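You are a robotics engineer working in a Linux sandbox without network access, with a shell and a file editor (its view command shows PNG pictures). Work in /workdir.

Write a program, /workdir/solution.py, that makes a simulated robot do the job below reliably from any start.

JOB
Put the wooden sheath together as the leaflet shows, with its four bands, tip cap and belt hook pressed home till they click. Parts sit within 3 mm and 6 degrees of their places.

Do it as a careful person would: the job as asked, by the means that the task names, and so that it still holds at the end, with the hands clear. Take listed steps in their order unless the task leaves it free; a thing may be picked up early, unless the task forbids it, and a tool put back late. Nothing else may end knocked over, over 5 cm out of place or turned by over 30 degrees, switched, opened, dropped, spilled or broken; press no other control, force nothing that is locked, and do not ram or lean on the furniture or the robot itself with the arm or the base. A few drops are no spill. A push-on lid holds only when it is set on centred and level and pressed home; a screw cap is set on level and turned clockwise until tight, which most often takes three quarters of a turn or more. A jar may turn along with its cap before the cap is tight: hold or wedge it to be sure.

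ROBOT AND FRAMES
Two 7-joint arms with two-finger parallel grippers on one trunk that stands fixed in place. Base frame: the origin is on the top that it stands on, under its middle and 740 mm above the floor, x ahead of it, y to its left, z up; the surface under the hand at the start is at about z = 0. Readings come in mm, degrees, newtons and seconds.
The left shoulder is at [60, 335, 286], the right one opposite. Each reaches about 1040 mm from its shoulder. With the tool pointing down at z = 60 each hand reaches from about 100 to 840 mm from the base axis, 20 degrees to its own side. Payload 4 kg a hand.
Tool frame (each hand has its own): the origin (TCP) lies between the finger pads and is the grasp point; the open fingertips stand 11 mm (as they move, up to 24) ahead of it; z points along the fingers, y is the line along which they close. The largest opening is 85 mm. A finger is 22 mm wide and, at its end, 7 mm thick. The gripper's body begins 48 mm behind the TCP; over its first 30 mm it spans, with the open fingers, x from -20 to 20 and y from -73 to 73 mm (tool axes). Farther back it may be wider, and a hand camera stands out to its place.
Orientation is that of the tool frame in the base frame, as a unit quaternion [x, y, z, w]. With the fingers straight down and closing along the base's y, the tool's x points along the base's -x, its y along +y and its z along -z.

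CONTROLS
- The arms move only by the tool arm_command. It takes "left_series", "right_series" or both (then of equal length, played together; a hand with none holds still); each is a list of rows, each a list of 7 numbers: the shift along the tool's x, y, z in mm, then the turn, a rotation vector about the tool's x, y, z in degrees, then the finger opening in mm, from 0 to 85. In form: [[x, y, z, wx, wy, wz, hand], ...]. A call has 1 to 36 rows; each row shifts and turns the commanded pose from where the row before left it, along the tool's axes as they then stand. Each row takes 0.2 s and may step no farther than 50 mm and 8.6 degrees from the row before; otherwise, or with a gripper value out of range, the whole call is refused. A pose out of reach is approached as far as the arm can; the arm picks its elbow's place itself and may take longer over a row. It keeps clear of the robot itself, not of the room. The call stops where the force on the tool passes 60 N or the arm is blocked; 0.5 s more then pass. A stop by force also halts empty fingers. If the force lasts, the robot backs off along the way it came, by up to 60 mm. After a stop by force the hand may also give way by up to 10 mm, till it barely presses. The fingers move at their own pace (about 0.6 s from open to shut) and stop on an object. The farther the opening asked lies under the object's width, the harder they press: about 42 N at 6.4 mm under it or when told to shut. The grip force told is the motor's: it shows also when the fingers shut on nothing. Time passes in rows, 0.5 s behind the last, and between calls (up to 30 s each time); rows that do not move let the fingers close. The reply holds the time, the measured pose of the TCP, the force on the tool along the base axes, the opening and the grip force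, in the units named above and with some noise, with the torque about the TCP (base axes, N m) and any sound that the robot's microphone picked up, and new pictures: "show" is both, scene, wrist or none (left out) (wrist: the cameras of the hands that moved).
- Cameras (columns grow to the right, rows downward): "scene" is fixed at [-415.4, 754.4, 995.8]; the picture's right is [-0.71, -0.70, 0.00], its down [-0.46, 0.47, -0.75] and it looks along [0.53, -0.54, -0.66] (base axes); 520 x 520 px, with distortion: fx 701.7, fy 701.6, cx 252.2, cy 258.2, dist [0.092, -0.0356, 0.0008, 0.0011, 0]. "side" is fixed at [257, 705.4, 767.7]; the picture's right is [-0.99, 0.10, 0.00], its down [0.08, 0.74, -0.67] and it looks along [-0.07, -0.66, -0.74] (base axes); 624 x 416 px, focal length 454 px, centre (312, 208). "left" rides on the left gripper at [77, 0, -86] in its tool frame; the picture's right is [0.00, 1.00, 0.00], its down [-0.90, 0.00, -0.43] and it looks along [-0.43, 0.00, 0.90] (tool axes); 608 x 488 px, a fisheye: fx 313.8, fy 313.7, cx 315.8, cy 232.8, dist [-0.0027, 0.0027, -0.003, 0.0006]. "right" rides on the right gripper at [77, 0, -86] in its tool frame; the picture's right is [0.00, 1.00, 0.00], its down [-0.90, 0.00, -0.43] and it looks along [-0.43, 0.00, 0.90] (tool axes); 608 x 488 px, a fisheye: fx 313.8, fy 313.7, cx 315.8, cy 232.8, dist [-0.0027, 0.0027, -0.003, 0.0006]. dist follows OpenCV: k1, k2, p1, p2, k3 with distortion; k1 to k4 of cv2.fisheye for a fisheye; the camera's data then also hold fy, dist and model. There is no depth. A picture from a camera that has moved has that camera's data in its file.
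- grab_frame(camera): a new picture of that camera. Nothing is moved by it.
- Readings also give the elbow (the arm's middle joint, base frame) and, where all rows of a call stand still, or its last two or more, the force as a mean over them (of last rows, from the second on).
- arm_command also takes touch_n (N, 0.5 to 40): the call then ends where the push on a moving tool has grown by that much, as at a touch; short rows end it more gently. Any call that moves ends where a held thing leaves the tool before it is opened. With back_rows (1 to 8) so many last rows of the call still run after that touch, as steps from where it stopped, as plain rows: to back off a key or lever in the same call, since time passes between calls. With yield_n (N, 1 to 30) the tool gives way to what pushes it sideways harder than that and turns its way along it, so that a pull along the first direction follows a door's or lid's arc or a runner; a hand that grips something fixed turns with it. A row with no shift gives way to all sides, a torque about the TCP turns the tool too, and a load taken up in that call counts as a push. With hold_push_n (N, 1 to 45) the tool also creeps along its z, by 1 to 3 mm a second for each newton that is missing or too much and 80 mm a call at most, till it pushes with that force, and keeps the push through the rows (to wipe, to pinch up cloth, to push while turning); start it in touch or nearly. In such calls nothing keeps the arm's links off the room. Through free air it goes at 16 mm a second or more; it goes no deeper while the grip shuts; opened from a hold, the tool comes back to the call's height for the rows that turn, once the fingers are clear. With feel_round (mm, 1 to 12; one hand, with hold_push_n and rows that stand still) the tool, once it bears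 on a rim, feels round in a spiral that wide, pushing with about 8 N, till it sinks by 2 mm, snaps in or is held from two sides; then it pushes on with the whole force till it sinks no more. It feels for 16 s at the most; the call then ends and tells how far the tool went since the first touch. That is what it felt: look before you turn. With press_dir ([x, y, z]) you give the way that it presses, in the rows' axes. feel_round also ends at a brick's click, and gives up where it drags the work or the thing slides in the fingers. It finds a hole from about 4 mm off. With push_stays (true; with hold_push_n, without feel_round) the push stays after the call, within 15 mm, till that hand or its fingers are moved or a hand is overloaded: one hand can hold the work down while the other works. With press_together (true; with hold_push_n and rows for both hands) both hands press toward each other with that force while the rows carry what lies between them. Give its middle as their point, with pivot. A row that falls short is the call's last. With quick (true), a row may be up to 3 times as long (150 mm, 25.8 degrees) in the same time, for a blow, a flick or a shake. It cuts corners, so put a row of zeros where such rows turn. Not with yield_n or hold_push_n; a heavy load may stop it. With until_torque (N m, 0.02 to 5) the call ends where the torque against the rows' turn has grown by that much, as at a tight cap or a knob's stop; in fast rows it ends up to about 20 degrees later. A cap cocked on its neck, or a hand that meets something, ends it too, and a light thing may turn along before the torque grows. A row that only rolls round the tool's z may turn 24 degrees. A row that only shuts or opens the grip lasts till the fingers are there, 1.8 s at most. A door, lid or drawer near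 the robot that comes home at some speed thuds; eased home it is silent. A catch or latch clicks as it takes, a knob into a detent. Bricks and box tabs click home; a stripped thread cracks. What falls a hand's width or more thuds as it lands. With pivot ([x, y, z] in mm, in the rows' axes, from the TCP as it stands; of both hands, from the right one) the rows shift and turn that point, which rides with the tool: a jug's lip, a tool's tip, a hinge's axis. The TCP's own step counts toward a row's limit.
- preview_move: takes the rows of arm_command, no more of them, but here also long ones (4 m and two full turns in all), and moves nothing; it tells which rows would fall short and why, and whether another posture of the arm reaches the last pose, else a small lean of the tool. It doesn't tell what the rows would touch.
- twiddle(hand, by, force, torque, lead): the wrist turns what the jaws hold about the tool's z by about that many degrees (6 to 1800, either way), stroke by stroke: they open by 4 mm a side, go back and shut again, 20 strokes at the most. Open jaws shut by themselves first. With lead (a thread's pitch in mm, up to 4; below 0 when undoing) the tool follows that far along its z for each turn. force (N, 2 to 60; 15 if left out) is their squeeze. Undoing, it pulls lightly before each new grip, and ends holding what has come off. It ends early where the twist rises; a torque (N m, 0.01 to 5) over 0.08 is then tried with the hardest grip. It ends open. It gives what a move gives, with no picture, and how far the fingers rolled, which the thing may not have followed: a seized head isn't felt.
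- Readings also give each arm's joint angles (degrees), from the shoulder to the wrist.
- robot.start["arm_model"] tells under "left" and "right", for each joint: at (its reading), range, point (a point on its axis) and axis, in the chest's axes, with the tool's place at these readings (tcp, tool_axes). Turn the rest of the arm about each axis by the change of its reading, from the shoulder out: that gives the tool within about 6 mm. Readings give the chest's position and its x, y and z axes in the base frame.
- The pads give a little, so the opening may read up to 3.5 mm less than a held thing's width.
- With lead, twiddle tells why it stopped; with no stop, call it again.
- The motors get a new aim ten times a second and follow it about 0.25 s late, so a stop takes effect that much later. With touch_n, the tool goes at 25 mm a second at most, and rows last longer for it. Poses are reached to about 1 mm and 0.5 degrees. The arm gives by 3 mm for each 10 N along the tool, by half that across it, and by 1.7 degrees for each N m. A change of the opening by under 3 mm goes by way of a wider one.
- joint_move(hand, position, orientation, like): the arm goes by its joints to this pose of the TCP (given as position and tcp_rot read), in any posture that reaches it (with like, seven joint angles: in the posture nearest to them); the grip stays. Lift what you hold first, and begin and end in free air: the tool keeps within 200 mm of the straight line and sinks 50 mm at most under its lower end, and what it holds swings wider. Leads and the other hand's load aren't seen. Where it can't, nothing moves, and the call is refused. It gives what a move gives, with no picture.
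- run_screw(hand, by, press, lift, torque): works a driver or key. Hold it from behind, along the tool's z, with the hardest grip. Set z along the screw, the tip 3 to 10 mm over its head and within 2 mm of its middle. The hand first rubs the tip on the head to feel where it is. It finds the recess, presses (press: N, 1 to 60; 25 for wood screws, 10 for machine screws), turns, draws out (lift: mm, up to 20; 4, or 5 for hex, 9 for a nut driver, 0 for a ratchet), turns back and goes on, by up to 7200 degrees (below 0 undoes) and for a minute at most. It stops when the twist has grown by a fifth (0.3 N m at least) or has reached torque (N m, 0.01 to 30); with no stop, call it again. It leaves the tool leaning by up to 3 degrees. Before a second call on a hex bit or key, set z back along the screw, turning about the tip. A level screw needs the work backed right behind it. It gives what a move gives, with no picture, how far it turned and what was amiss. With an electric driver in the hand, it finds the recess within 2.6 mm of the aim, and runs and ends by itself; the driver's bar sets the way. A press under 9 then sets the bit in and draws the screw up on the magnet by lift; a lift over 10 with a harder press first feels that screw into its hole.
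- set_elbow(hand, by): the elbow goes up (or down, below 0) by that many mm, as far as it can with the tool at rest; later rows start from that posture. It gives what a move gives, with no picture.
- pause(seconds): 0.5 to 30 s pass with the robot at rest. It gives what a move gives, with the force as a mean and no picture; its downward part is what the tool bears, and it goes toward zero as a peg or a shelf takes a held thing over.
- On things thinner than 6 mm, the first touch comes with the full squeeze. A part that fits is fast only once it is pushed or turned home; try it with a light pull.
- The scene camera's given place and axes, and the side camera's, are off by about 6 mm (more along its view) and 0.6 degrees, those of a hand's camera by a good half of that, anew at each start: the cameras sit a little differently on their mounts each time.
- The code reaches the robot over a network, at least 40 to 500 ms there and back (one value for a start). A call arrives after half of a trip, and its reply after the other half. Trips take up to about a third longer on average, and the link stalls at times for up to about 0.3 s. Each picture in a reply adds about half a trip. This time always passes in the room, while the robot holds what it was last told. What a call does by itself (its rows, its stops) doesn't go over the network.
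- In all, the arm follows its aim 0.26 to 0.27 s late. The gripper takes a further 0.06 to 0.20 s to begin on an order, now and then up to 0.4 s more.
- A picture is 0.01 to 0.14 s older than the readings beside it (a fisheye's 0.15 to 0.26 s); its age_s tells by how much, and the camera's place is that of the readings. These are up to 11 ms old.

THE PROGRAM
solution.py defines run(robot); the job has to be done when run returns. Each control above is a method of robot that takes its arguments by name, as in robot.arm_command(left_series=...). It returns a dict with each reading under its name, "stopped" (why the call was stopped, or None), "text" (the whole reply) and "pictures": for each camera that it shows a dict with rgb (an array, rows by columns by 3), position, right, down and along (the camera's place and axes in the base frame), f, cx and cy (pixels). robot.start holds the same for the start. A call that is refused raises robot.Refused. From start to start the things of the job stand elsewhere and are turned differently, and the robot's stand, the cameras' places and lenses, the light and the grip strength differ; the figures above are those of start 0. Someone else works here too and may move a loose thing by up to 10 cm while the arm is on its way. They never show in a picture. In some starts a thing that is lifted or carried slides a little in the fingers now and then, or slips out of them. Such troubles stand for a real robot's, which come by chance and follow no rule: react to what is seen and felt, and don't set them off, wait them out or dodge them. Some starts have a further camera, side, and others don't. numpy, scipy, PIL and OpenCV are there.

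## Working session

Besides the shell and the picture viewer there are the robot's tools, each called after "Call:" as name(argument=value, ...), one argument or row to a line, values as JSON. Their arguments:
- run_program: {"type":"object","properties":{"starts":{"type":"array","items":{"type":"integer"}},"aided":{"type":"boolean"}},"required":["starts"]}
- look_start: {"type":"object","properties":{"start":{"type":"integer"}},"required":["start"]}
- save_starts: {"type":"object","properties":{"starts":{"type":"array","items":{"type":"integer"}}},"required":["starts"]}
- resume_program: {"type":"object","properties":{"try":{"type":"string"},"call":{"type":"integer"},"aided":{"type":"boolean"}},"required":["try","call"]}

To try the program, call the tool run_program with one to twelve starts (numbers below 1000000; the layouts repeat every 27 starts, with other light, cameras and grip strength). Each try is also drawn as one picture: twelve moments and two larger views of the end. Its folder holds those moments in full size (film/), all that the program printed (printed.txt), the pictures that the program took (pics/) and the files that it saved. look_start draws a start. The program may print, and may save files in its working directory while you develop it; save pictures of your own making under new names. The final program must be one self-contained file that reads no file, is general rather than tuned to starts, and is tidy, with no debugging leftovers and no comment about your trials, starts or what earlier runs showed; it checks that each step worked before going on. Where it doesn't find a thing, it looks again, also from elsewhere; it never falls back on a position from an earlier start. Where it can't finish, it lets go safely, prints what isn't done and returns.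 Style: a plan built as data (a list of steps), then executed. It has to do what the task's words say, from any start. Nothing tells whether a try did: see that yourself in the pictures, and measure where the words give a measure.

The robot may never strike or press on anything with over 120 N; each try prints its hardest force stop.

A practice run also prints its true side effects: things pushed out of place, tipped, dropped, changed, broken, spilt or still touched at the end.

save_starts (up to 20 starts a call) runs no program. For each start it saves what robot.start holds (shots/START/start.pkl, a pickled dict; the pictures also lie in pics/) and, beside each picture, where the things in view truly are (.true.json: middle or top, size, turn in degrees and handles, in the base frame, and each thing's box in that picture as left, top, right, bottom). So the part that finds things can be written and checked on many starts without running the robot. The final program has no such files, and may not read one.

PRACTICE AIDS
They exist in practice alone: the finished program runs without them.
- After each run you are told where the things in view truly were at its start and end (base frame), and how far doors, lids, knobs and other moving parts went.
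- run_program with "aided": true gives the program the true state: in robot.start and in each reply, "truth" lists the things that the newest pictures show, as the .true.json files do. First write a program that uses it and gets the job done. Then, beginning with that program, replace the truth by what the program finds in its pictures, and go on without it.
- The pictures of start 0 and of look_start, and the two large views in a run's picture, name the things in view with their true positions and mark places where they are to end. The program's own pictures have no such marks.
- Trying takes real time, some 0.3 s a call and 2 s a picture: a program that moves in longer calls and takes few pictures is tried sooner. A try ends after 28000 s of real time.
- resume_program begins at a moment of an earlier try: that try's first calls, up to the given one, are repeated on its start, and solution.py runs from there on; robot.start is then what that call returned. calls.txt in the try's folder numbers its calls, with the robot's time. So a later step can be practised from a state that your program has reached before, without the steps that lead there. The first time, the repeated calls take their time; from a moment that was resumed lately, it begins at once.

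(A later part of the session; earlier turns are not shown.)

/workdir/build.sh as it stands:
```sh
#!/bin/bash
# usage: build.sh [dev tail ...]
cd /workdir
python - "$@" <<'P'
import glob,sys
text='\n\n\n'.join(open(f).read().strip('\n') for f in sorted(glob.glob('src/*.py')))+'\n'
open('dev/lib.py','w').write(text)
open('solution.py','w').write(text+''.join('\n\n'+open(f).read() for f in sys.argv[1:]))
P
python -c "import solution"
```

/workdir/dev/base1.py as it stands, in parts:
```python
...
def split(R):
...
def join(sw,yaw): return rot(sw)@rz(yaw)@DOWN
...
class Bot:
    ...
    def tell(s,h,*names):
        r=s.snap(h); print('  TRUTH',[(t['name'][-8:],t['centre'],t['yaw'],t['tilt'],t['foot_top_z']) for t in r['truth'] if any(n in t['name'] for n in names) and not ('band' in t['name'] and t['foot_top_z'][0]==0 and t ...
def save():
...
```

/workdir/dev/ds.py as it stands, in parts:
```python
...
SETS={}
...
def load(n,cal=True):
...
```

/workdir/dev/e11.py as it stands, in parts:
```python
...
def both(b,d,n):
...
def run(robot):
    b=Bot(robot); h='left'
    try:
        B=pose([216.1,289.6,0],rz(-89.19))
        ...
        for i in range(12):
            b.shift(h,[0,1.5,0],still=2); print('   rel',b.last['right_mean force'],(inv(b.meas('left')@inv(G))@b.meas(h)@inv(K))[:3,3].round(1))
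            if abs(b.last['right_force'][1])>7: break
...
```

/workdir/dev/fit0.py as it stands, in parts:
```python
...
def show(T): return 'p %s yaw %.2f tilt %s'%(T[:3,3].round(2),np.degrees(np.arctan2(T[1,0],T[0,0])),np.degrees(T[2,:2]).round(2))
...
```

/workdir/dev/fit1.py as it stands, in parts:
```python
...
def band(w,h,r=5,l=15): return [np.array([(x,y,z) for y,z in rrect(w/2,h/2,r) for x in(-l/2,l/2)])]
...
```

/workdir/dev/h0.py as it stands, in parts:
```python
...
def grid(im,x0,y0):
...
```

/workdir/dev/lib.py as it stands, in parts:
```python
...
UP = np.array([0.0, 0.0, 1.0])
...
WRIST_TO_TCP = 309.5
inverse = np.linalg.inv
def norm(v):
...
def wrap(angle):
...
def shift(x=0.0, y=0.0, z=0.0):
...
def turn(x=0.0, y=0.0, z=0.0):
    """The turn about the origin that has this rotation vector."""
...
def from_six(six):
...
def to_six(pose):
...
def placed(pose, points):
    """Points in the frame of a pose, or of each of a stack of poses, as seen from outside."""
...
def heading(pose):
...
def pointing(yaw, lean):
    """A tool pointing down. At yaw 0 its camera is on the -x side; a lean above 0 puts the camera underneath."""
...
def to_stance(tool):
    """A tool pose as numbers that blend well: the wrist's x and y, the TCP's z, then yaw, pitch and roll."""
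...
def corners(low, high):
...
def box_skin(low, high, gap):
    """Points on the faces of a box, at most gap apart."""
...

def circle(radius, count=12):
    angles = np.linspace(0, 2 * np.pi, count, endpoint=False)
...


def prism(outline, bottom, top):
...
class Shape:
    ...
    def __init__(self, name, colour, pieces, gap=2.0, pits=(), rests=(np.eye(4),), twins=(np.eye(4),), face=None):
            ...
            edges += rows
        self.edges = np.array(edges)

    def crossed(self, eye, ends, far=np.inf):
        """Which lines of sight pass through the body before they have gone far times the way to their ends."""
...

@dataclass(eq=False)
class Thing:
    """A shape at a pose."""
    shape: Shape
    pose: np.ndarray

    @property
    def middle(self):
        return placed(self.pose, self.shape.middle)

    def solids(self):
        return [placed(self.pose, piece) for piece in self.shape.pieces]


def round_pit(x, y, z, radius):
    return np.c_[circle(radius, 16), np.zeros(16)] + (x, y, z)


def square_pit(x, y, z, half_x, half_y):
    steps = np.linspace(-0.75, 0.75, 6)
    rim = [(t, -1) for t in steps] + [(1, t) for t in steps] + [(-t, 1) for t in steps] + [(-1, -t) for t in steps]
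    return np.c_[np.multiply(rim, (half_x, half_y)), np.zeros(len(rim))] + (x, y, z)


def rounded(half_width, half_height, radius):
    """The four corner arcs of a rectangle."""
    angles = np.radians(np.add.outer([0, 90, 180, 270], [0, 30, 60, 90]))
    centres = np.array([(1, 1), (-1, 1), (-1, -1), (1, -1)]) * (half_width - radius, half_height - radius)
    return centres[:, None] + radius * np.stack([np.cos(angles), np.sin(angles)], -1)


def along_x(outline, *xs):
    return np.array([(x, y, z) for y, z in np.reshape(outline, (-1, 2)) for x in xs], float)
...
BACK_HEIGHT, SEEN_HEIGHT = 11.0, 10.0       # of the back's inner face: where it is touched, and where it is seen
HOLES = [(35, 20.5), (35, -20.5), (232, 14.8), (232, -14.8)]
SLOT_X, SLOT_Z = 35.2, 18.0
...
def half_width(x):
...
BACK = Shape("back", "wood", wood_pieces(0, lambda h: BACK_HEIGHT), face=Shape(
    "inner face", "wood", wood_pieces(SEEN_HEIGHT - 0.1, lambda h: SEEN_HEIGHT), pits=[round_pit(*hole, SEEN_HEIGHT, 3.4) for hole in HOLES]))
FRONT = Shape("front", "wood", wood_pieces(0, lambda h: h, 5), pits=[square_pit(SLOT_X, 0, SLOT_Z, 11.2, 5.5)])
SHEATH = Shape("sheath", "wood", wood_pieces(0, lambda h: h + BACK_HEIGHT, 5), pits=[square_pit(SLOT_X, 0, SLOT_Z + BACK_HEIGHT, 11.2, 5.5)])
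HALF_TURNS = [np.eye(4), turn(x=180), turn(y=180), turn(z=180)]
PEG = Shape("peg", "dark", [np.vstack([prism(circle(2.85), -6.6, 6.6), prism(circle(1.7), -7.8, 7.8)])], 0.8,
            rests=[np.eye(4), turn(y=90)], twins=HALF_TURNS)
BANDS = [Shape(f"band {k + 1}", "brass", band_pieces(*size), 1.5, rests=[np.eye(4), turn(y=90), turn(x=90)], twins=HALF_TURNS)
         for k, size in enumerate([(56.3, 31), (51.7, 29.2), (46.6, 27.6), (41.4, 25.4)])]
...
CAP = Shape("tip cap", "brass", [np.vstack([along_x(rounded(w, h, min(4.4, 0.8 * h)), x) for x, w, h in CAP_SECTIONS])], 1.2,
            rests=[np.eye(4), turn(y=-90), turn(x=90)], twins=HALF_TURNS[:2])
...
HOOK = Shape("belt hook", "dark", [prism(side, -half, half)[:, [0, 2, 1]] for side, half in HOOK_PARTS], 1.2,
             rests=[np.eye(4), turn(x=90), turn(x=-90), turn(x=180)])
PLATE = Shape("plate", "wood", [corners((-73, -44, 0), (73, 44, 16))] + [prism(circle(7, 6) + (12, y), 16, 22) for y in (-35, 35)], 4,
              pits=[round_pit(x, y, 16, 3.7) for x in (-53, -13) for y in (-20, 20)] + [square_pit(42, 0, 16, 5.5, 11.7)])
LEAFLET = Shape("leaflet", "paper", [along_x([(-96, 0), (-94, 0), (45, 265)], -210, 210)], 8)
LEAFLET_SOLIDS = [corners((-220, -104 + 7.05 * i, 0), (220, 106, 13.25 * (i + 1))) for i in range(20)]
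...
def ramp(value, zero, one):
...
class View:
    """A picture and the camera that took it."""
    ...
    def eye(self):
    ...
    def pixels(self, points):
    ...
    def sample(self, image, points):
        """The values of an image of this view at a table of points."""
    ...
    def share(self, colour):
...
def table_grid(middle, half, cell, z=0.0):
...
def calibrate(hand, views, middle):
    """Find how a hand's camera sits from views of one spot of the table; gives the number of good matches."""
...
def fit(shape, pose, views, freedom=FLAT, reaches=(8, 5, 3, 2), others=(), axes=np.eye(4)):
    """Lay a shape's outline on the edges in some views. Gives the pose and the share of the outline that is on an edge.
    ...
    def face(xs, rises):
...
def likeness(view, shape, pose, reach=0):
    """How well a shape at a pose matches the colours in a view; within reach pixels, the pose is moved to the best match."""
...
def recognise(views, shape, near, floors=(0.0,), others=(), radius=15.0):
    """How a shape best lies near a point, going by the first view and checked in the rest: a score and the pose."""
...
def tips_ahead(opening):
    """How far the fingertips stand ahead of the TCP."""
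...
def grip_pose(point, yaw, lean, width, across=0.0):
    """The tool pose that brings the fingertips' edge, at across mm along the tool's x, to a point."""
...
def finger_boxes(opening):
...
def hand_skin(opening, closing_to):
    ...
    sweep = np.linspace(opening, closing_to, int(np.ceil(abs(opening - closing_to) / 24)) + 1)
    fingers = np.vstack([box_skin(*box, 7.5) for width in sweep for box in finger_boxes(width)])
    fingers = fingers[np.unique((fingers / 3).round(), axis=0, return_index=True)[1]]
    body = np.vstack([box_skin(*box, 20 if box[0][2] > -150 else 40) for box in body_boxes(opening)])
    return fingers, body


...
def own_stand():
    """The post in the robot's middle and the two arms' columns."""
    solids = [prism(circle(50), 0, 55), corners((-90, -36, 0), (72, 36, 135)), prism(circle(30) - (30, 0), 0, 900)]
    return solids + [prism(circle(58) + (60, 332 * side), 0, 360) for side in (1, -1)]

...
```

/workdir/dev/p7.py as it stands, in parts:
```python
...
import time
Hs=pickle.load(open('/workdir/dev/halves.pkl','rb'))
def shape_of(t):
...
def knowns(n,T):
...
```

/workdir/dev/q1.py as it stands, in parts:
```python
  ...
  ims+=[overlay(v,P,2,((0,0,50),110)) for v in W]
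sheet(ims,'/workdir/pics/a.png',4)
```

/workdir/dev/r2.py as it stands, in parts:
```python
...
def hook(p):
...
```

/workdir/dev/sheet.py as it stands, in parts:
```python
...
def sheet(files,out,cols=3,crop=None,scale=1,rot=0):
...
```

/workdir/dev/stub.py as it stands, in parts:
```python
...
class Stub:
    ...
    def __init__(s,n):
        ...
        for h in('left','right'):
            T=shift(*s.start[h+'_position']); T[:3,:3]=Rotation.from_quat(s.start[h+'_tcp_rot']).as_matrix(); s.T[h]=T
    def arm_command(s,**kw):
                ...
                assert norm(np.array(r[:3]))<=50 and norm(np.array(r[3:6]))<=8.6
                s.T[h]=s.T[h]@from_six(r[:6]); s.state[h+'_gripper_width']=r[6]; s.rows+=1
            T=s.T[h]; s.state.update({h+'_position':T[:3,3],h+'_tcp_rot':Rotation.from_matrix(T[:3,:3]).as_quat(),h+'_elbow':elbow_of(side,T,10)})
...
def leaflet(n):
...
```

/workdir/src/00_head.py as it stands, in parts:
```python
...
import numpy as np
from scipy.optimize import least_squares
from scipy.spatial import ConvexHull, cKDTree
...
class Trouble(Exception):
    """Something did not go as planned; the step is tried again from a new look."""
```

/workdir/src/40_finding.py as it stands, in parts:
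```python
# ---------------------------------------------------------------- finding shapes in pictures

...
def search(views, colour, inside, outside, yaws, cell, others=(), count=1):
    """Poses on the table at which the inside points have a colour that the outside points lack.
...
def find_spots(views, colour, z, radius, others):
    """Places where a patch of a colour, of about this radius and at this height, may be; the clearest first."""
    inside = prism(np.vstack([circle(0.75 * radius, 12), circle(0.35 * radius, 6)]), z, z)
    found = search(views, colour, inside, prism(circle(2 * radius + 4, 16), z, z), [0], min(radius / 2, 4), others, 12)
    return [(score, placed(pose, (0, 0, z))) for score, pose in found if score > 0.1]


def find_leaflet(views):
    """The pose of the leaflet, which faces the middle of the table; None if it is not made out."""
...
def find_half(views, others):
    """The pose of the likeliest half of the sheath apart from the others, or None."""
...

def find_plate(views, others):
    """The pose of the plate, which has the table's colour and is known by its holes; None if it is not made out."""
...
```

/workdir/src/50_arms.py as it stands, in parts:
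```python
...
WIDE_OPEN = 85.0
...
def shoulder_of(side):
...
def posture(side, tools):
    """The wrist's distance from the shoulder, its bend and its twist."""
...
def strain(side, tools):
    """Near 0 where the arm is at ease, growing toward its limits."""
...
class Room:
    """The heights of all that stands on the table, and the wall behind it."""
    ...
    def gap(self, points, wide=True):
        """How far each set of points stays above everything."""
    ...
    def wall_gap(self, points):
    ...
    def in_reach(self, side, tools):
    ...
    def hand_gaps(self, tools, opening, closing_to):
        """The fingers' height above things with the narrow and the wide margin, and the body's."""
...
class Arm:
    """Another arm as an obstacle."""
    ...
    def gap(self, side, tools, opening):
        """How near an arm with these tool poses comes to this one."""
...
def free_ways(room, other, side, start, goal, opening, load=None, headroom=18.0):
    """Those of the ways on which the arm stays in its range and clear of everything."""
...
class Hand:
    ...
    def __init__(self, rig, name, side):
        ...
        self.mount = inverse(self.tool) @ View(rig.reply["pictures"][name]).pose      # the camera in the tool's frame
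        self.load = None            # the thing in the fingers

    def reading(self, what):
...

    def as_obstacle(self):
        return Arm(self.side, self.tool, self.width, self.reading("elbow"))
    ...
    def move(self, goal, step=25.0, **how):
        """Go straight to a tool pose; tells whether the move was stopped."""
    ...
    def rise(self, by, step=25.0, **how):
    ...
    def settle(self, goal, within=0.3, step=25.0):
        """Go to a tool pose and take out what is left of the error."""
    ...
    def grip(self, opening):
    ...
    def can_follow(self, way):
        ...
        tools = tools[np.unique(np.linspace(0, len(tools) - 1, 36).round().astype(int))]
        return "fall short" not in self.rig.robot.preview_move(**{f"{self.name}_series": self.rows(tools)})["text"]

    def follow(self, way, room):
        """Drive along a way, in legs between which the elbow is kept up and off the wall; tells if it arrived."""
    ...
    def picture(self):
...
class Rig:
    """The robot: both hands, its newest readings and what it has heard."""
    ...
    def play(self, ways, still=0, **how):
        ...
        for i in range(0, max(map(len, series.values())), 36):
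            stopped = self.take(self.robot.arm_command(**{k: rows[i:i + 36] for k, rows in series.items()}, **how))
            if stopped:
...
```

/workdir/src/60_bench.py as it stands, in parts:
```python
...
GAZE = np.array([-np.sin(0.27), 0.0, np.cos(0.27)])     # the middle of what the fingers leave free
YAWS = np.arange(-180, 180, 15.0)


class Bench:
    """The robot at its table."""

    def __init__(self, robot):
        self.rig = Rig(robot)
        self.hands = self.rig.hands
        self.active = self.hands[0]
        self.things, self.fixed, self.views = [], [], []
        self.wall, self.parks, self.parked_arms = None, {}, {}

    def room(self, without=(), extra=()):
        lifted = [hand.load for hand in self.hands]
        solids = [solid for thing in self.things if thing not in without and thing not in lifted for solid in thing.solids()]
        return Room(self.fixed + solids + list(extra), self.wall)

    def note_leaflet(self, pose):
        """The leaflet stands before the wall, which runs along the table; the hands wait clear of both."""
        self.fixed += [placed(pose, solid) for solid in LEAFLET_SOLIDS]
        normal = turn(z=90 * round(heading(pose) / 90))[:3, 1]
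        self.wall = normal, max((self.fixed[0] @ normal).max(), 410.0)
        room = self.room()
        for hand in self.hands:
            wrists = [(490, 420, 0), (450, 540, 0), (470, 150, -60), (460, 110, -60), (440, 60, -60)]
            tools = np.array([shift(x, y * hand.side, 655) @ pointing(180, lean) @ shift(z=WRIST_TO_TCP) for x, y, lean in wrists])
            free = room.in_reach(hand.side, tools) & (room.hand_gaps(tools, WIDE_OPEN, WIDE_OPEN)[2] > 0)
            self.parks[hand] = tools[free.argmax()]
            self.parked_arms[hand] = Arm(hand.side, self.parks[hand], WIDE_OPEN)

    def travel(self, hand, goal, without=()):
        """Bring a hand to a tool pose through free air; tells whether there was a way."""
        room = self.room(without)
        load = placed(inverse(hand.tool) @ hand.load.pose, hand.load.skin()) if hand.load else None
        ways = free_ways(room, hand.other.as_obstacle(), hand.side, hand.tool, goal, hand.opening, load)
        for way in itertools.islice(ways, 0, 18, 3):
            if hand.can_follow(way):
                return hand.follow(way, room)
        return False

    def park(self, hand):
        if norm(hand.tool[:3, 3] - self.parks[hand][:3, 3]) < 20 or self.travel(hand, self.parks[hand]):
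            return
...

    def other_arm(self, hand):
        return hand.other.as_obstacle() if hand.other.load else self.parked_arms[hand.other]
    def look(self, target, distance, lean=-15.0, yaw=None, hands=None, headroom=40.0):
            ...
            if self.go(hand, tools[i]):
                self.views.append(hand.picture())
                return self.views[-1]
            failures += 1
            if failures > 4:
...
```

```bash
cd /workdir; python - <<'P'
import re
def sub(f,a,b):
    s=open(f).read(); assert s.count(a)==1,(f,a,s.count(a)); open(f,'w').write(s.replace(a,b))
sub('src/20_shapes.py','''@dataclass(eq=False)
class Thing:
    """A shape at a pose."""
    shape: Shape
    pose: np.ndarray

    @property
    def middle(self):
        return placed(self.pose, self.shape.middle)

    def solids(self):
        return [placed(self.pose, piece) for piece in self.shape.pieces]
''','''class Thing:
    """A shape that lies somewhere or rides on a carrier, which is a hand or another thing."""

    def __init__(self, shape, pose=None):
        self.shape, self.carrier = shape, None
        self.seat = pose            # its pose in the carrier's frame
        self.lost = pose is None
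        self.home = False           # whether it has been pressed home

    @property
    def pose(self):
        return self.carrier.pose @ self.seat if self.carrier else self.seat

    @pose.setter
    def pose(self, pose):
        self.seat, self.lost = inverse(self.carrier.pose) @ pose if self.carrier else pose, False

    @property
    def middle(self):
        return placed(self.pose, self.shape.middle)

    def ride(self, carrier):
        pose, self.carrier = self.pose, carrier
        self.pose = pose

    def moves_with(self, other):
        return other in (self, self.carrier) or (isinstance(self.carrier, Thing) and self.carrier.moves_with(other))

    def solids(self):
        return [placed(self.pose, piece) for piece in self.shape.pieces]
''')
sub('src/20_shapes.py','''        self.edges = np.array(edges)
''','''        self.edges, self.skin = np.array(edges), thinned(np.vstack(self.rims), 4 * gap)
''')
sub('src/10_geometry.py','''def circle(radius''','''def thinned(points, gap):
    """The lowest point in each cell of a grid."""
    points = points[np.argsort(points[:, 2])]
    return points[np.unique((points / gap).round(), axis=0, return_index=True)[1]]


def circle(radius''')
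sub('src/50_arms.py','''    fingers = np.vstack([box_skin(*box, 7.5) for width in sweep for box in finger_boxes(width)])
    fingers = fingers[np.unique((fingers / 3).round(), axis=0, return_index=True)[1]]
''','''    fingers = np.vstack([box_skin(*box, 7.5) for width in sweep for box in finger_boxes(width)])
    fingers = fingers[np.argsort(-fingers[:, 2])]
    fingers = fingers[np.unique((fingers / 3).round(), axis=0, return_index=True)[1]]
''')
sub('src/50_arms.py','''    solids = [prism(circle(50), 0, 55), corners((-90, -36, 0), (72, 36, 135)), prism(circle(30) - (30, 0), 0, 900)]
    return solids + [prism(circle(58) + (60, 332 * side), 0, 360) for side in (1, -1)]''',
'''    post = [prism(circle(50), 0, 50), corners((-110, -30, 0), (70, 30, 110)), prism(circle(22) - (3, 0), 0, 220), prism(circle(30) - (45, 0), 0, 900)]
    return post + [prism(circle(52) + (60, 335 * side), 0, 360) for side in (1, -1)]''')
sub('src/50_arms.py','''    @property
    def width(self):''','''    pose = tool

    @property
    def width(self):''')
sub('src/20_shapes.py','''rests=[np.eye(4), turn(y=90)], twins=HALF_TURNS)''','''rests=[np.eye(4), turn(y=90)], twins=[flip @ turn(z=yaw) for flip in HALF_TURNS[:2] for yaw in range(0, 360, 15)])''')
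P
cat > src/55_holds.py <<'P'
# ---------------------------------------------------------------- ways to hold each part

@dataclass(eq=False)
class Hold:
    """Where the tool is in a part's frame, how wide the part is there, and how much less good this is than the best."""
    pose: np.ndarray
    width: float
    cost: float = 0.0


def low_corner(x, z, yaw, lean, width):
    """The tool pose whose fingertips have their lower corner at this x and z."""
    return grip_pose((x, 0, z), yaw, lean, width, 11 * np.sign(lean))


def centred(x, z, yaw, lean, width):
    """The tool pose whose fingertips have their middle at this x, and their lower corner at this z."""
    return grip_pose((x, 0, z + 11 * abs(np.sin(np.radians(lean)))), yaw, lean, width)


def upright_holds(places, bottom, width):
    """Holds across y from above, for some places along x; width tells how wide the part is at each."""
    return [Hold(centred(x + np.cos(np.radians(yaw)) * lean / 10, bottom, yaw, lean, width(x)), width(x), abs(lean) / 30 + abs(x - places[0]) / 60)
            for x in places for yaw in (0, 180) for lean in (0, -15, 15, -30, 30)]


def tumbling_holds(frame, half_x, half_z, width):
    """Holds across a box's y, slanted so that it can be taken lying on one side and put down on the next."""
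    holds = []
    for quarter, yaw in itertools.product(range(4), (0, 180)):
        long, high = (half_z, half_x) if quarter % 2 else (half_x, half_z)
        inward = (long - 1.5 - 22 * np.cos(np.radians(32))) * np.cos(np.radians(yaw))
        holds.append(Hold(frame @ turn(y=90 * quarter) @ low_corner(inward, 1.5 - high, yaw, 32, width), width, 1.5))
    return holds


def brass_holds(middle, length, width, height):
    """The first hold is the one for threading: the hand leans toward the sheath's tip, with its camera underneath."""
    frame = shift(middle)
    return ([Hold(frame @ centred(min(3, 15 - middle), 2.2 - height / 2, 180, WORK_LEAN, width), width)]
            + upright_holds([middle], 3 - height / 2, lambda x: width)
            + tumbling_holds(frame, length / 2, height / 2, width)[:4]
            + tumbling_holds(frame @ turn(x=90), length / 2, width / 2, height)[:4])


def wood_width(x):
    return 2 * half_width(x)


WORK_LEAN = 25.0
HOLDS = {
    PEG: [Hold(centred(0, 1.5, 0, 0, 6), 6)]
         + [Hold(low_corner(-np.sign(lean) * inward, 0.6, 0, lean, 6), 6, abs(lean) / 25 + 0.5 * (lean < 0))
            for size, inward in ((15, 4.0), (30, 2.5)) for lean in (size, -size)]
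         + [Hold(turn(y=-90) @ low_corner(4.6, -2.4, 0, -60, 6), 6, 1.0), Hold(turn(y=-90) @ centred(5, -2.3, 0, 0, 6), 6, 0.5)],
    BACK: upright_holds([150, 118], 1.5, wood_width),
    FRONT: upright_holds([150, 118, 180], 3.0, wood_width),
    SHEATH: upright_holds([115, 166], 1.5, wood_width),
    CAP: brass_holds(17.5, 35, 36, 25),
    HOOK: upright_holds([0], 2.0, lambda x: 18) + tumbling_holds(shift(8.2, 0, 4.4) @ turn(z=90), 8.8, 13, 49.6),
    **{band: brass_holds(0, 15, *size) for band, size in zip(BANDS, [(58, 32), (53, 30), (48, 28), (43, 26.5)])},
}
P
./build.sh; cat > dev/q2.py <<'P'
from lib import *
import matplotlib
P
python -c "import matplotlib; print(matplotlib.__version__)"; cat > dev/q2.py <<'P'
import sys; sys.path.insert(0,'/workdir/dev')
from lib import *
from sheet import sheet
ims=[]
for sh in (PEG,BANDS[0],BANDS[3],CAP,HOOK):
  for k,h in enumerate(HOLDS[sh]):
    if sh is not PEG and h.cost<1.4 and k not in (0,3): continue
    im=np.full((170,170,3),255,np.uint8); I=inverse(h.pose); y=h.pose[:3,1]
    # view along closing axis, part axes
    v=np.array([0,0,1.]) if abs(y[2])<.5 else np.array([0,1.,0]); u=np.array([1.,0,0]) if abs(y[0])<.5 else np.array([0,1.,0]); s=6 if sh is PEG else 2.2
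    px=lambda P:(np.stack([(P-sh.middle)@u,-(P-sh.middle)@v],1)*s+85).astype(np.int32)
    for p in sh.pieces: cv2.fillConvexPoly(im,cv2.convexHull(px(p)),(220,180,80))
    t=tips_ahead(h.width); cv2.polylines(im,[px(placed(h.pose,[(-11,0,t-38),(-11,0,t),(11,0,t),(11,0,t-38)]))],True,(0,0,0)); cv2.polylines(im,[px(placed(h.pose,[(11,0,t-8),(11,0,t-38)]))],False,(255,0,0),2)
    cv2.putText(im,f'{sh.name[:6]} {k} w{h.width}',(2,165),0,.4,(0,0,200)); ims.append(im)
sheet(ims,'/workdir/pics/a.png',10)
P
python dev/q2.py
```

```text
Traceback (most recent call last):
  File "<string>", line 1, in <module>
    import matplotlib; print(matplotlib.__version__)
    ^^^^^^^^^^^^^^^^^
ModuleNotFoundError: No module named 'matplotlib'
```

View /workdir/pics/a.png

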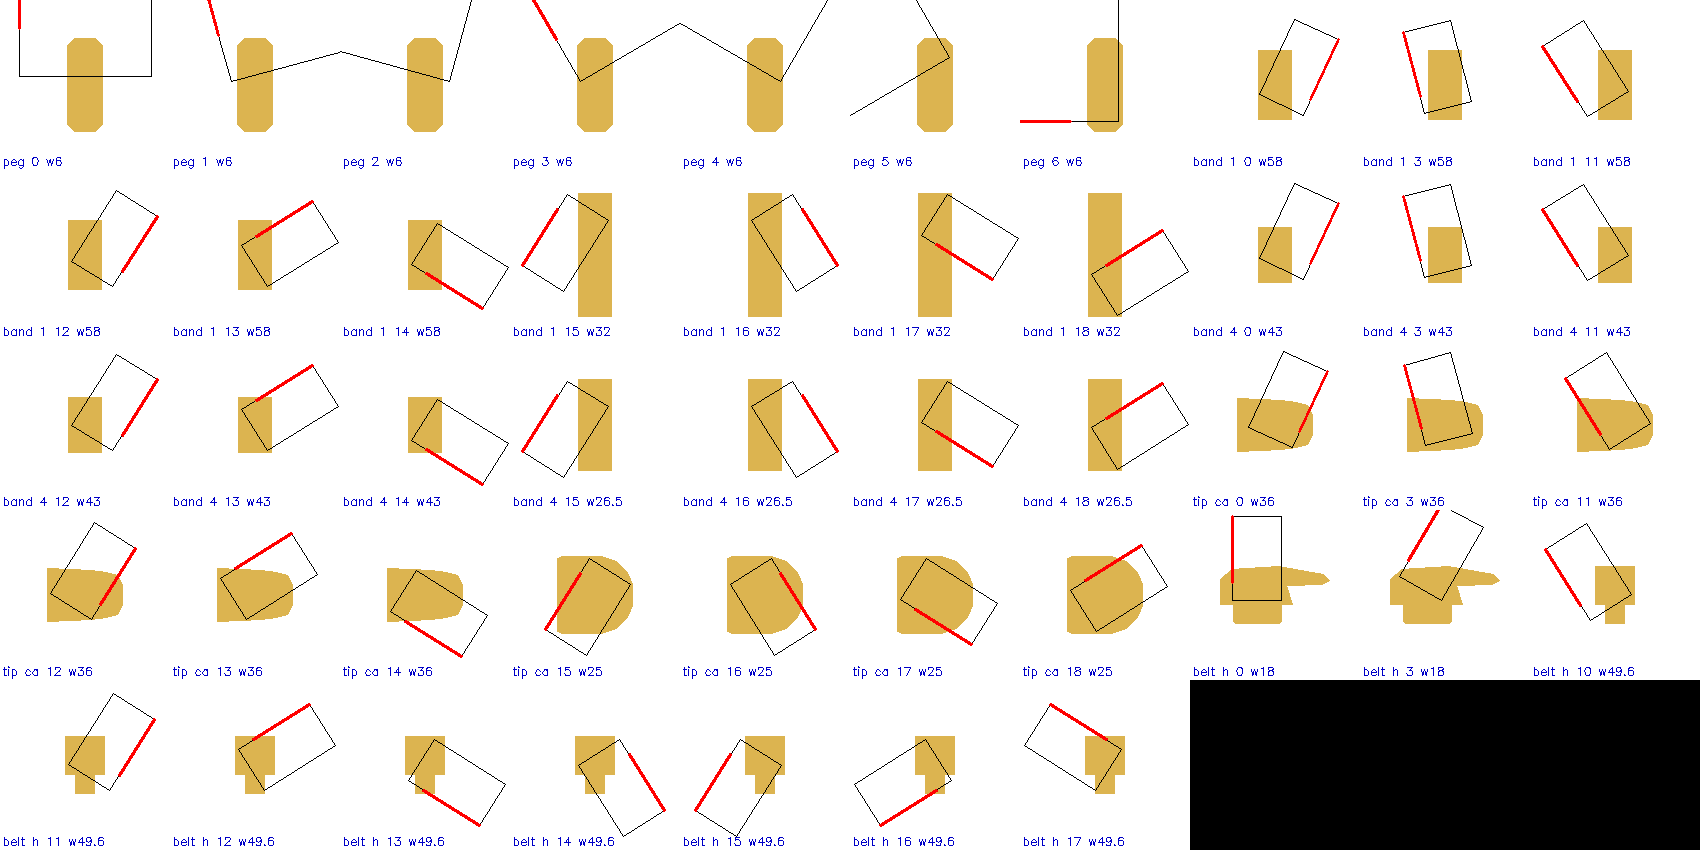

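```bash
cd /workdir; cat > dev/q3.py <<'P'
from p7 import *
SM=pickle.load(open('dev/small.pkl','rb')); PL=pickle.load(open('dev/plates.pkl','rb'))
import collections
R=collections.defaultdict(list)
def pits(view,shape,pose):
    c=placed(pose,[r.mean(0) for r in shape.face.pits]); return float(view.sample(view.share('pit'),c[None]).mean())
for n in SETS:
    V,T,S,H=load(n); hi=[v for v in V if v.tag=='high']; K=knowns(n,T); o='%d:'%n
    for name in('back','front'):
        v=[v for v in V if v.tag==name][0]
        for sh in (BACK,FRONT):
            P,s=fit(sh,Hs[n][name],[v]); o+=' %.2f/%.2f'%(s,pits(v,sh,P))
        o+=' |'
    v=[v for v in V if v.tag=='back'][0]
    o+=' '.join('%.2f'%recognise([v]+hi,PEG,placed(Hs[n]['back'],(*h,15)),(11,),K,8)[0] for h in HOLES)
    M=[]
    for m,name,P,c,sc in SM:
        if m!=n: continue
        sh=[s for s in (PEG,CAP,HOOK,*BANDS) if s.name==name][0]
        v=min([v for v in V if v.tag not in('high','cal','hook side')],key=lambda v:norm(v.pixels(c)-(315,190)))
        R[name[:4]].append((fit(sh,P,[v],others=K)[1],likeness(v,sh,P,1)[0],fit(sh,shift(14,14)@P,[v],others=K)[1]))
        if name[:4]=='band': M.append([recognise([v]+hi,b,c,(0,),K)[0] for b in BANDS]+[int(name[-1])])
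    M=np.array(sorted(M,key=lambda r:r[-1]))[:,:4]
    if len(M)==4:
        sums=sorted((sum(M[i,p[i]] for i in range(4)),p) for p in itertools.permutations(range(4))); o+=' | %s %.2f'%(sums[-1][1],sums[-1][0]-sums[-2][0])
    print(o,flush=True)
for k in R: print(k,np.percentile(R[k],[0,10,50,100],axis=0).T)
P
python dev/q3.py
```

```text
0: 0.98/0.93 0.77/0.00 | 0.76/0.00 0.95/1.00 |0.30 0.30 0.41 0.40 | (0, 1, 2, 3) 0.24
1: 0.93/0.95 0.72/0.00 | 0.81/0.00 0.92/0.69 |0.32 0.32 0.27 0.41 | (0, 1, 2, 3) 0.12
8: 0.95/0.96 0.77/0.00 | 0.79/0.00 0.95/0.54 |0.27 0.27 0.43 0.40 | (0, 1, 2, 3) 0.17
10: 0.94/0.91 0.75/0.00 | 0.75/0.00 0.92/0.94 |0.27 0.27 0.28 0.41 | (0, 1, 2, 3) 0.17
11: 0.94/1.00 0.77/0.00 | 0.77/0.00 0.93/1.00 |0.29 0.27 0.39 0.43 | (0, 1, 2, 3) 0.27
12: 0.98/0.95 0.81/0.00 | 0.79/0.00 0.96/0.89 |0.29 0.28 0.42 0.45 | (0, 1, 2, 3) 0.21
13: 0.91/1.00 0.79/0.00 | 0.75/0.00 0.93/1.00 |0.28 0.26 0.38 0.44 | (0, 1, 2, 3) 0.15
3: 0.93/0.96 0.76/0.00 | 0.74/0.00 0.94/0.93 |0.31 0.23 0.30 0.42 | (0, 1, 2, 3) 0.27
4: 0.94/0.90 0.81/0.00 | 0.76/0.00 0.98/1.00 |0.23 0.22 0.42 0.47 | (0, 1, 2, 3) 0.13
5: 0.88/0.96 0.78/0.00 | 0.74/0.00 0.95/1.00 |0.26 0.29 0.43 0.44 | (0, 1, 2, 3) 0.11
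7: 0.93/0.99 0.72/0.00 | 0.77/0.00 0.93/1.00 |0.30 0.23 0.43 0.47 | (0, 1, 2, 3) 0.13
14: 0.94/1.00 0.79/0.00 | 0.77/0.00 0.94/0.54 |0.31 0.28 0.38 0.40 | (0, 1, 2, 3) 0.28
15: 0.91/1.00 0.79/0.00 | 0.76/0.00 0.95/1.00 |0.26 0.27 0.38 0.37 | (0, 1, 2, 3) 0.16
18: 0.82/0.98 0.77/0.00 | 0.64/0.00 0.83/1.00 |0.29 0.24 0.43 0.46 | (0, 1, 2, 3) 0.17
6: 0.97/1.00 0.79/0.00 | 0.82/0.00 0.96/0.88 |0.32 0.32 0.43 0.45 | (0, 1, 2, 3) 0.21
9: 0.98/0.88 0.75/0.00 | 0.81/0.00 0.97/1.00 |0.37 0.26 0.43 0.41 | (0, 1, 2, 3) 0.21
peg [[0.59 0.85 1.   1.  ]
 [0.59 0.66 0.77 0.86]
 [0.   0.   0.   0.37]]
band [[0.   0.71 0.8  0.93]
 [0.   0.79 0.88 0.94]
 [0.   0.05 0.11 0.35]]
tip  [[0.63 0.76 0.86 0.96]
 [0.86 0.88 0.92 0.96]
 [0.02 0.02 0.09 0.22]]
belt [[0.37 0.61 0.82 0.93]
 [0.42 0.56 0.75 0.91]
 [0.01 0.03 0.11 0.59]]
```

```bash
cd /workdir; python - <<'P'
def sub(f,a,b):
    s=open(f).read(); assert s.count(a)==1,(f,a,s.count(a)); open(f,'w').write(s.replace(a,b))
s=open('src/60_bench.py').read()
a=s.index('class Bench:'); b=s.index('    def other_arm')
s=s[:a]+'''class Bench:
    """The robot at its table, and what it knows of the things there."""

    def __init__(self, robot):
        self.rig = Rig(robot)
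        self.hands = self.rig.hands
        self.active = self.hands[0]
        self.body, self.front, self.hook = Thing(BACK), Thing(FRONT), Thing(HOOK)
        self.pegs = [Thing(PEG) for _ in HOLES]
        self.brass = [Thing(shape) for shape in (*BANDS, CAP)]
        self.leaflet, self.plate = Thing(LEAFLET), Thing(PLATE)
        self.things = [self.body, self.front, self.hook, *self.pegs, *self.brass, self.plate]
        self.wall, self.parks, self.parked_arms = None, {}, {}
        self.setbacks = []          # hands and tool poses that led to trouble
        self.surveyed = self.inspected = False

    def known(self, without=None):
        """The things whose place is known, less one thing or hand and all that moves with it."""
        return [thing for thing in self.things if not thing.lost and not (without and thing.moves_with(without))]

    def room(self, without=None):
        solids = [solid for thing in self.known(without) for solid in thing.solids()]
        return Room(solids + [placed(self.leaflet.pose, solid) for solid in LEAFLET_SOLIDS], self.wall)

    def note_leaflet(self, pose):
        """The leaflet stands before the wall, which runs along the table; the hands wait clear of both."""
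        self.leaflet.pose = pose
        normal = turn(z=90 * round(heading(pose) / 90))[:3, 1]
        self.wall = normal, max((placed(pose, LEAFLET_SOLIDS[0]) @ normal).max(), 410.0)
        room = self.room()
        for hand in self.hands:
            wrists = [(490, 420, 0), (450, 540, 0), (470, 150, -60), (460, 110, -60), (440, 60, -60)]
            tools = np.array([shift(x, y * hand.side, 655) @ pointing(180, lean) @ shift(z=WRIST_TO_TCP) for x, y, lean in wrists])
            free = room.in_reach(hand.side, tools) & (room.hand_gaps(tools, WIDE_OPEN, WIDE_OPEN)[2] > 0)
            self.parks[hand] = tools[free.argmax()]
            self.parked_arms[hand] = Arm(hand.side, self.parks[hand], WIDE_OPEN)

    def travel(self, hand, goal):
        """Bring a hand to a tool pose through free air; tells whether there was a way."""
        room, opening = self.room(hand), hand.width if hand.load else max(hand.width, hand.opening)
        load = [placed(inverse(hand.tool) @ thing.pose, thing.shape.skin) for thing in self.known() if thing.moves_with(hand)]
        ways = free_ways(room, hand.other.as_obstacle(), hand.side, hand.tool, goal, opening, np.vstack(load) if load else None)
        for way in itertools.islice(ways, 0, 18, 3):
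            if hand.can_follow(way):
                return hand.follow(way, room)
        return False

    def park(self, hand):
        if norm(hand.tool[:3, 3] - self.parks[hand][:3, 3]) < 20 or self.travel(hand, self.parks[hand]):
            return
        if not (self.travel(hand.other, self.parks[hand.other]) and self.travel(hand, self.parks[hand])):
            raise Trouble(f"the {hand.name} hand found no way to its waiting place")

    def go(self, hand, goal):
        """Travel with the other hand out of the way, unless it is at work too."""
        if not hand.other.load:
            self.park(hand.other)
        self.active = hand
        return self.travel(hand, goal)

    def hover(self, hand, tool):
        """Bring a hand over a tool pose; where there is no way, that pose is avoided from then on."""
        if not self.go(hand, shift(z=HOVER) @ tool):
            self.setbacks.append((hand, tool))
            raise Trouble(f"the {hand.name} hand found no free way")

'''+s[b:]
s=s.replace('''                self.views.append(hand.picture())
                return self.views[-1]
''','''                return hand.picture()
''').replace('YAWS = np.arange(-180, 180, 15.0)\n','YAWS = np.arange(-180, 180, 15.0)\nHOVER = 45.0                                            # how far over a grasp the hand waits and looks\n')
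open('src/60_bench.py','w').write(s)
sub('src/40_finding.py','''    found = search(views, colour, inside, prism(circle(2 * radius + 4, 16), z, z), [0], min(radius / 2, 4), others, 12)
    return [(score, placed(pose, (0, 0, z))) for score, pose in found if score > 0.1]''',
'''    found = search(views, colour, inside, prism(circle(2 * radius + 4, 16), z, z), [0], min(radius / 2, 4), others, 30)
    return [placed(pose, (0, 0, z)) for score, pose in found if score > 0.12 and pose[0, 3] > -45 and abs(pose[1, 3]) < 615]''')
sub('src/40_finding.py','''def find_plate(''','''def pits_seen(view, shape, pose):
    """How dark a view is where a shape has its holes."""
    middles = placed(pose, [rim.mean(0) for rim in shape.face.pits])
    return float(view.sample(view.share("pit"), middles[None]).mean())


def find_plate(''')
sub('src/00_head.py','from scipy.optimize import least_squares','from scipy.optimize import least_squares, linear_sum_assignment')
P
cat > src/65_survey.py <<'P'
# ---------------------------------------------------------------- looking the table over

SURE = 0.53         # the least score at which a thing counts as recognised


def find_room(bench):
    """Find the leaflet, and with it the wall, before any wide move; if need be the hands rise and look round."""
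    hands = {hand.name: hand for hand in bench.hands}
    views = [View(picture, hands.get(name)) for name, picture in bench.rig.robot.start["pictures"].items()]
    rolls = {hand: min(-50, 50, key=lambda roll: abs(posture(hand.side, hand.tool @ turn(z=roll))[2])) for hand in bench.hands}
    for _ in range(5):
        pose = find_leaflet(views)
        if pose is not None:
            return bench.note_leaflet(pose)
        for hand in bench.hands:
            hand.rise(max(330 - hand.tool[2, 3], 0))
            hand.move(hand.tool @ turn(z=rolls[hand]), still=1)
            views.append(hand.picture())
    raise Trouble("the leaflet is not in sight")


def sweep(bench, spots, distance=380.0):
    views = [bench.look(np.array([x, y, 0.0]), distance) for x, y in spots]
    return [view for view in views if view]


def table_spots(bench):
    """Points to look at so that the whole table is seen, in a zigzag along the wall."""
    normal = bench.wall[0]
    if abs(normal[0]) > 0.5:
        return np.array([(x, y) for k, y in enumerate((400, 130, -130, -400)) for x in (380, 130)[::(-1) ** k]])
    return np.array([(x, normal[1] * y) for k, x in enumerate((130, 380, 630, 880)) for y in (60, -190)[::(-1) ** k]])


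def calibrate_camera(bench, hand):
    normal = bench.wall[0]
    middle = np.array([330.0, -30 * hand.side, 0]) if abs(normal[0]) > 0.5 else np.array([420.0, -100 * normal[1], 0])
    for spot in (middle, middle + (-70, 120 * hand.side, 0)):
        toward = np.degrees(np.arctan2(*(shoulder_of(hand.side) - spot)[1::-1]))
        views = [bench.look(spot, distance, lean, (toward + yaw, False), [hand])
                 for yaw, lean, distance in ((-110, -15, 230), (-60, 15, 190), (0, -15, 170), (60, 15, 230), (110, -15, 190))]
        if calibrate(hand, [view for view in views if view], spot) >= 35:
            return


def missing(things):
    return [thing for thing in things if thing.lost]


def find_halves(bench, views):
    halves, wrong = [thing for thing in (bench.body, bench.front) if thing in bench.things], []
    for _ in range(3):
        guess = find_half(views, [bench.leaflet, *bench.known(), *wrong]) if missing(halves) else None
        view = guess is not None and bench.look(placed(guess, BACK.middle), 240, yaw=(heading(guess) + 90, True))
        if not view:
            return
        rated = []
        for half in halves:
            riders = [Thing(thing.shape, guess @ thing.seat) for thing in bench.things if thing.carrier is half]
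            pose, support = fit(half.shape, shift(z=rest_height(bench, half)) @ guess, [view], reaches=(12, 8, 5, 3, 2), others=riders)
            rated.append((support + 0.3 * pits_seen(view, half.shape, pose), support, half, pose))
        _, support, half, pose = max(rated, key=lambda entry: entry[0])
        if support > 0.6:
            half.pose = pose
        else:
            wrong.append(Thing(BACK, guess))


def rest_height(bench, thing):
    """How far the bands on a thing keep it off the table."""
    return 1.5 * any(band.carrier is thing for band in bench.brass)


def visit(bench, views, spots, shapes, floor, count):
    """Look closely at spots till so many showed one of the shapes; for each of those, every shape's score and pose."""
    found, spots = [], [spot for spot in spots if bench.wall[1] - spot @ bench.wall[0] > 20][:count + 4]
    while spots and len(found) < count:
        nearest = np.argmin([norm(spot - bench.active.tool[:3, 3]) for spot in spots[:count - len(found)]])
        spot = spots.pop(nearest)
        if any(norm(placed(results[0][1], shapes[0].middle) - spot) < 0.5 * np.ptp(shapes[0].points) for results in found):
            continue
        view = bench.look(spot, 175) or bench.look(spot, 260)
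        if view:
            results = [recognise([view, *views], shape, spot, (floor,), bench.known()) for shape in shapes]
            if max(score for score, _ in results) > SURE:
                found.append(results)
    return found


def find_kind(bench, views, things, z, radius, floor=0.0):
    """Find those of some like-coloured things that are missing."""
    things = missing(things)
    if not things:
        return
    shapes, colour = list(dict.fromkeys(thing.shape for thing in things)), things[0].shape.colour
    masks = [thing for thing in bench.known() if thing.shape.colour == colour or (radius < 5 and not (floor and thing is bench.body))]
    spots = find_spots(views, colour, floor + z, radius, [bench.leaflet, *masks])
    if floor:
        spots = [spot for spot in spots if BACK.crossed(placed(inverse(bench.body.pose), spot), placed(inverse(bench.body.pose), [spot - UP]))[0]]
    found = visit(bench, views, spots, shapes, floor, len(things))
    if not found:
        return
    results = [[result[shapes.index(thing.shape)] for result in found] for thing in things]
    scores = [[score + 0.3 * (thing.seat is not None and norm(thing.middle - placed(pose, thing.shape.middle)) < 5) for score, pose in row]
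              for thing, row in zip(things, results)]
    for i, j in zip(*linear_sum_assignment(scores, maximize=True)):
        if results[i][j][0] > SURE - 0.08:
            things[i].carrier = None
            things[i].pose = results[i][j][1]


def take_stock(bench, views):
    """Find whichever of the missing things these views show."""
    find_halves(bench, views)
    if bench.plate.lost and (pose := find_plate(views, [bench.leaflet, *bench.known()])) is not None:
        bench.plate.pose = pose
    find_kind(bench, views, bench.brass, 14, 15)
    find_kind(bench, views, [bench.hook], 15, 10)
    pegs = [peg for peg in bench.pegs if peg in bench.things]
    if bench.body.shape is BACK and not bench.body.lost:
        find_kind(bench, views, pegs, 8, 3.5, BACK_HEIGHT)
    find_kind(bench, views, pegs, 7, 3.5)


def survey(bench):
    """The first look at everything."""
    if bench.wall is None:
        find_room(bench)
    views = sweep(bench, table_spots(bench))
    for hand in sorted(bench.hands, key=lambda hand: hand is not bench.active):
        calibrate_camera(bench, hand)
    pose, support = fit(LEAFLET, bench.leaflet.pose, views, reaches=(8, 5, 3))
    if support > 0.3:
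        bench.note_leaflet(pose)
    take_stock(bench, views)
    bench.surveyed = True


def locate(bench, *things):
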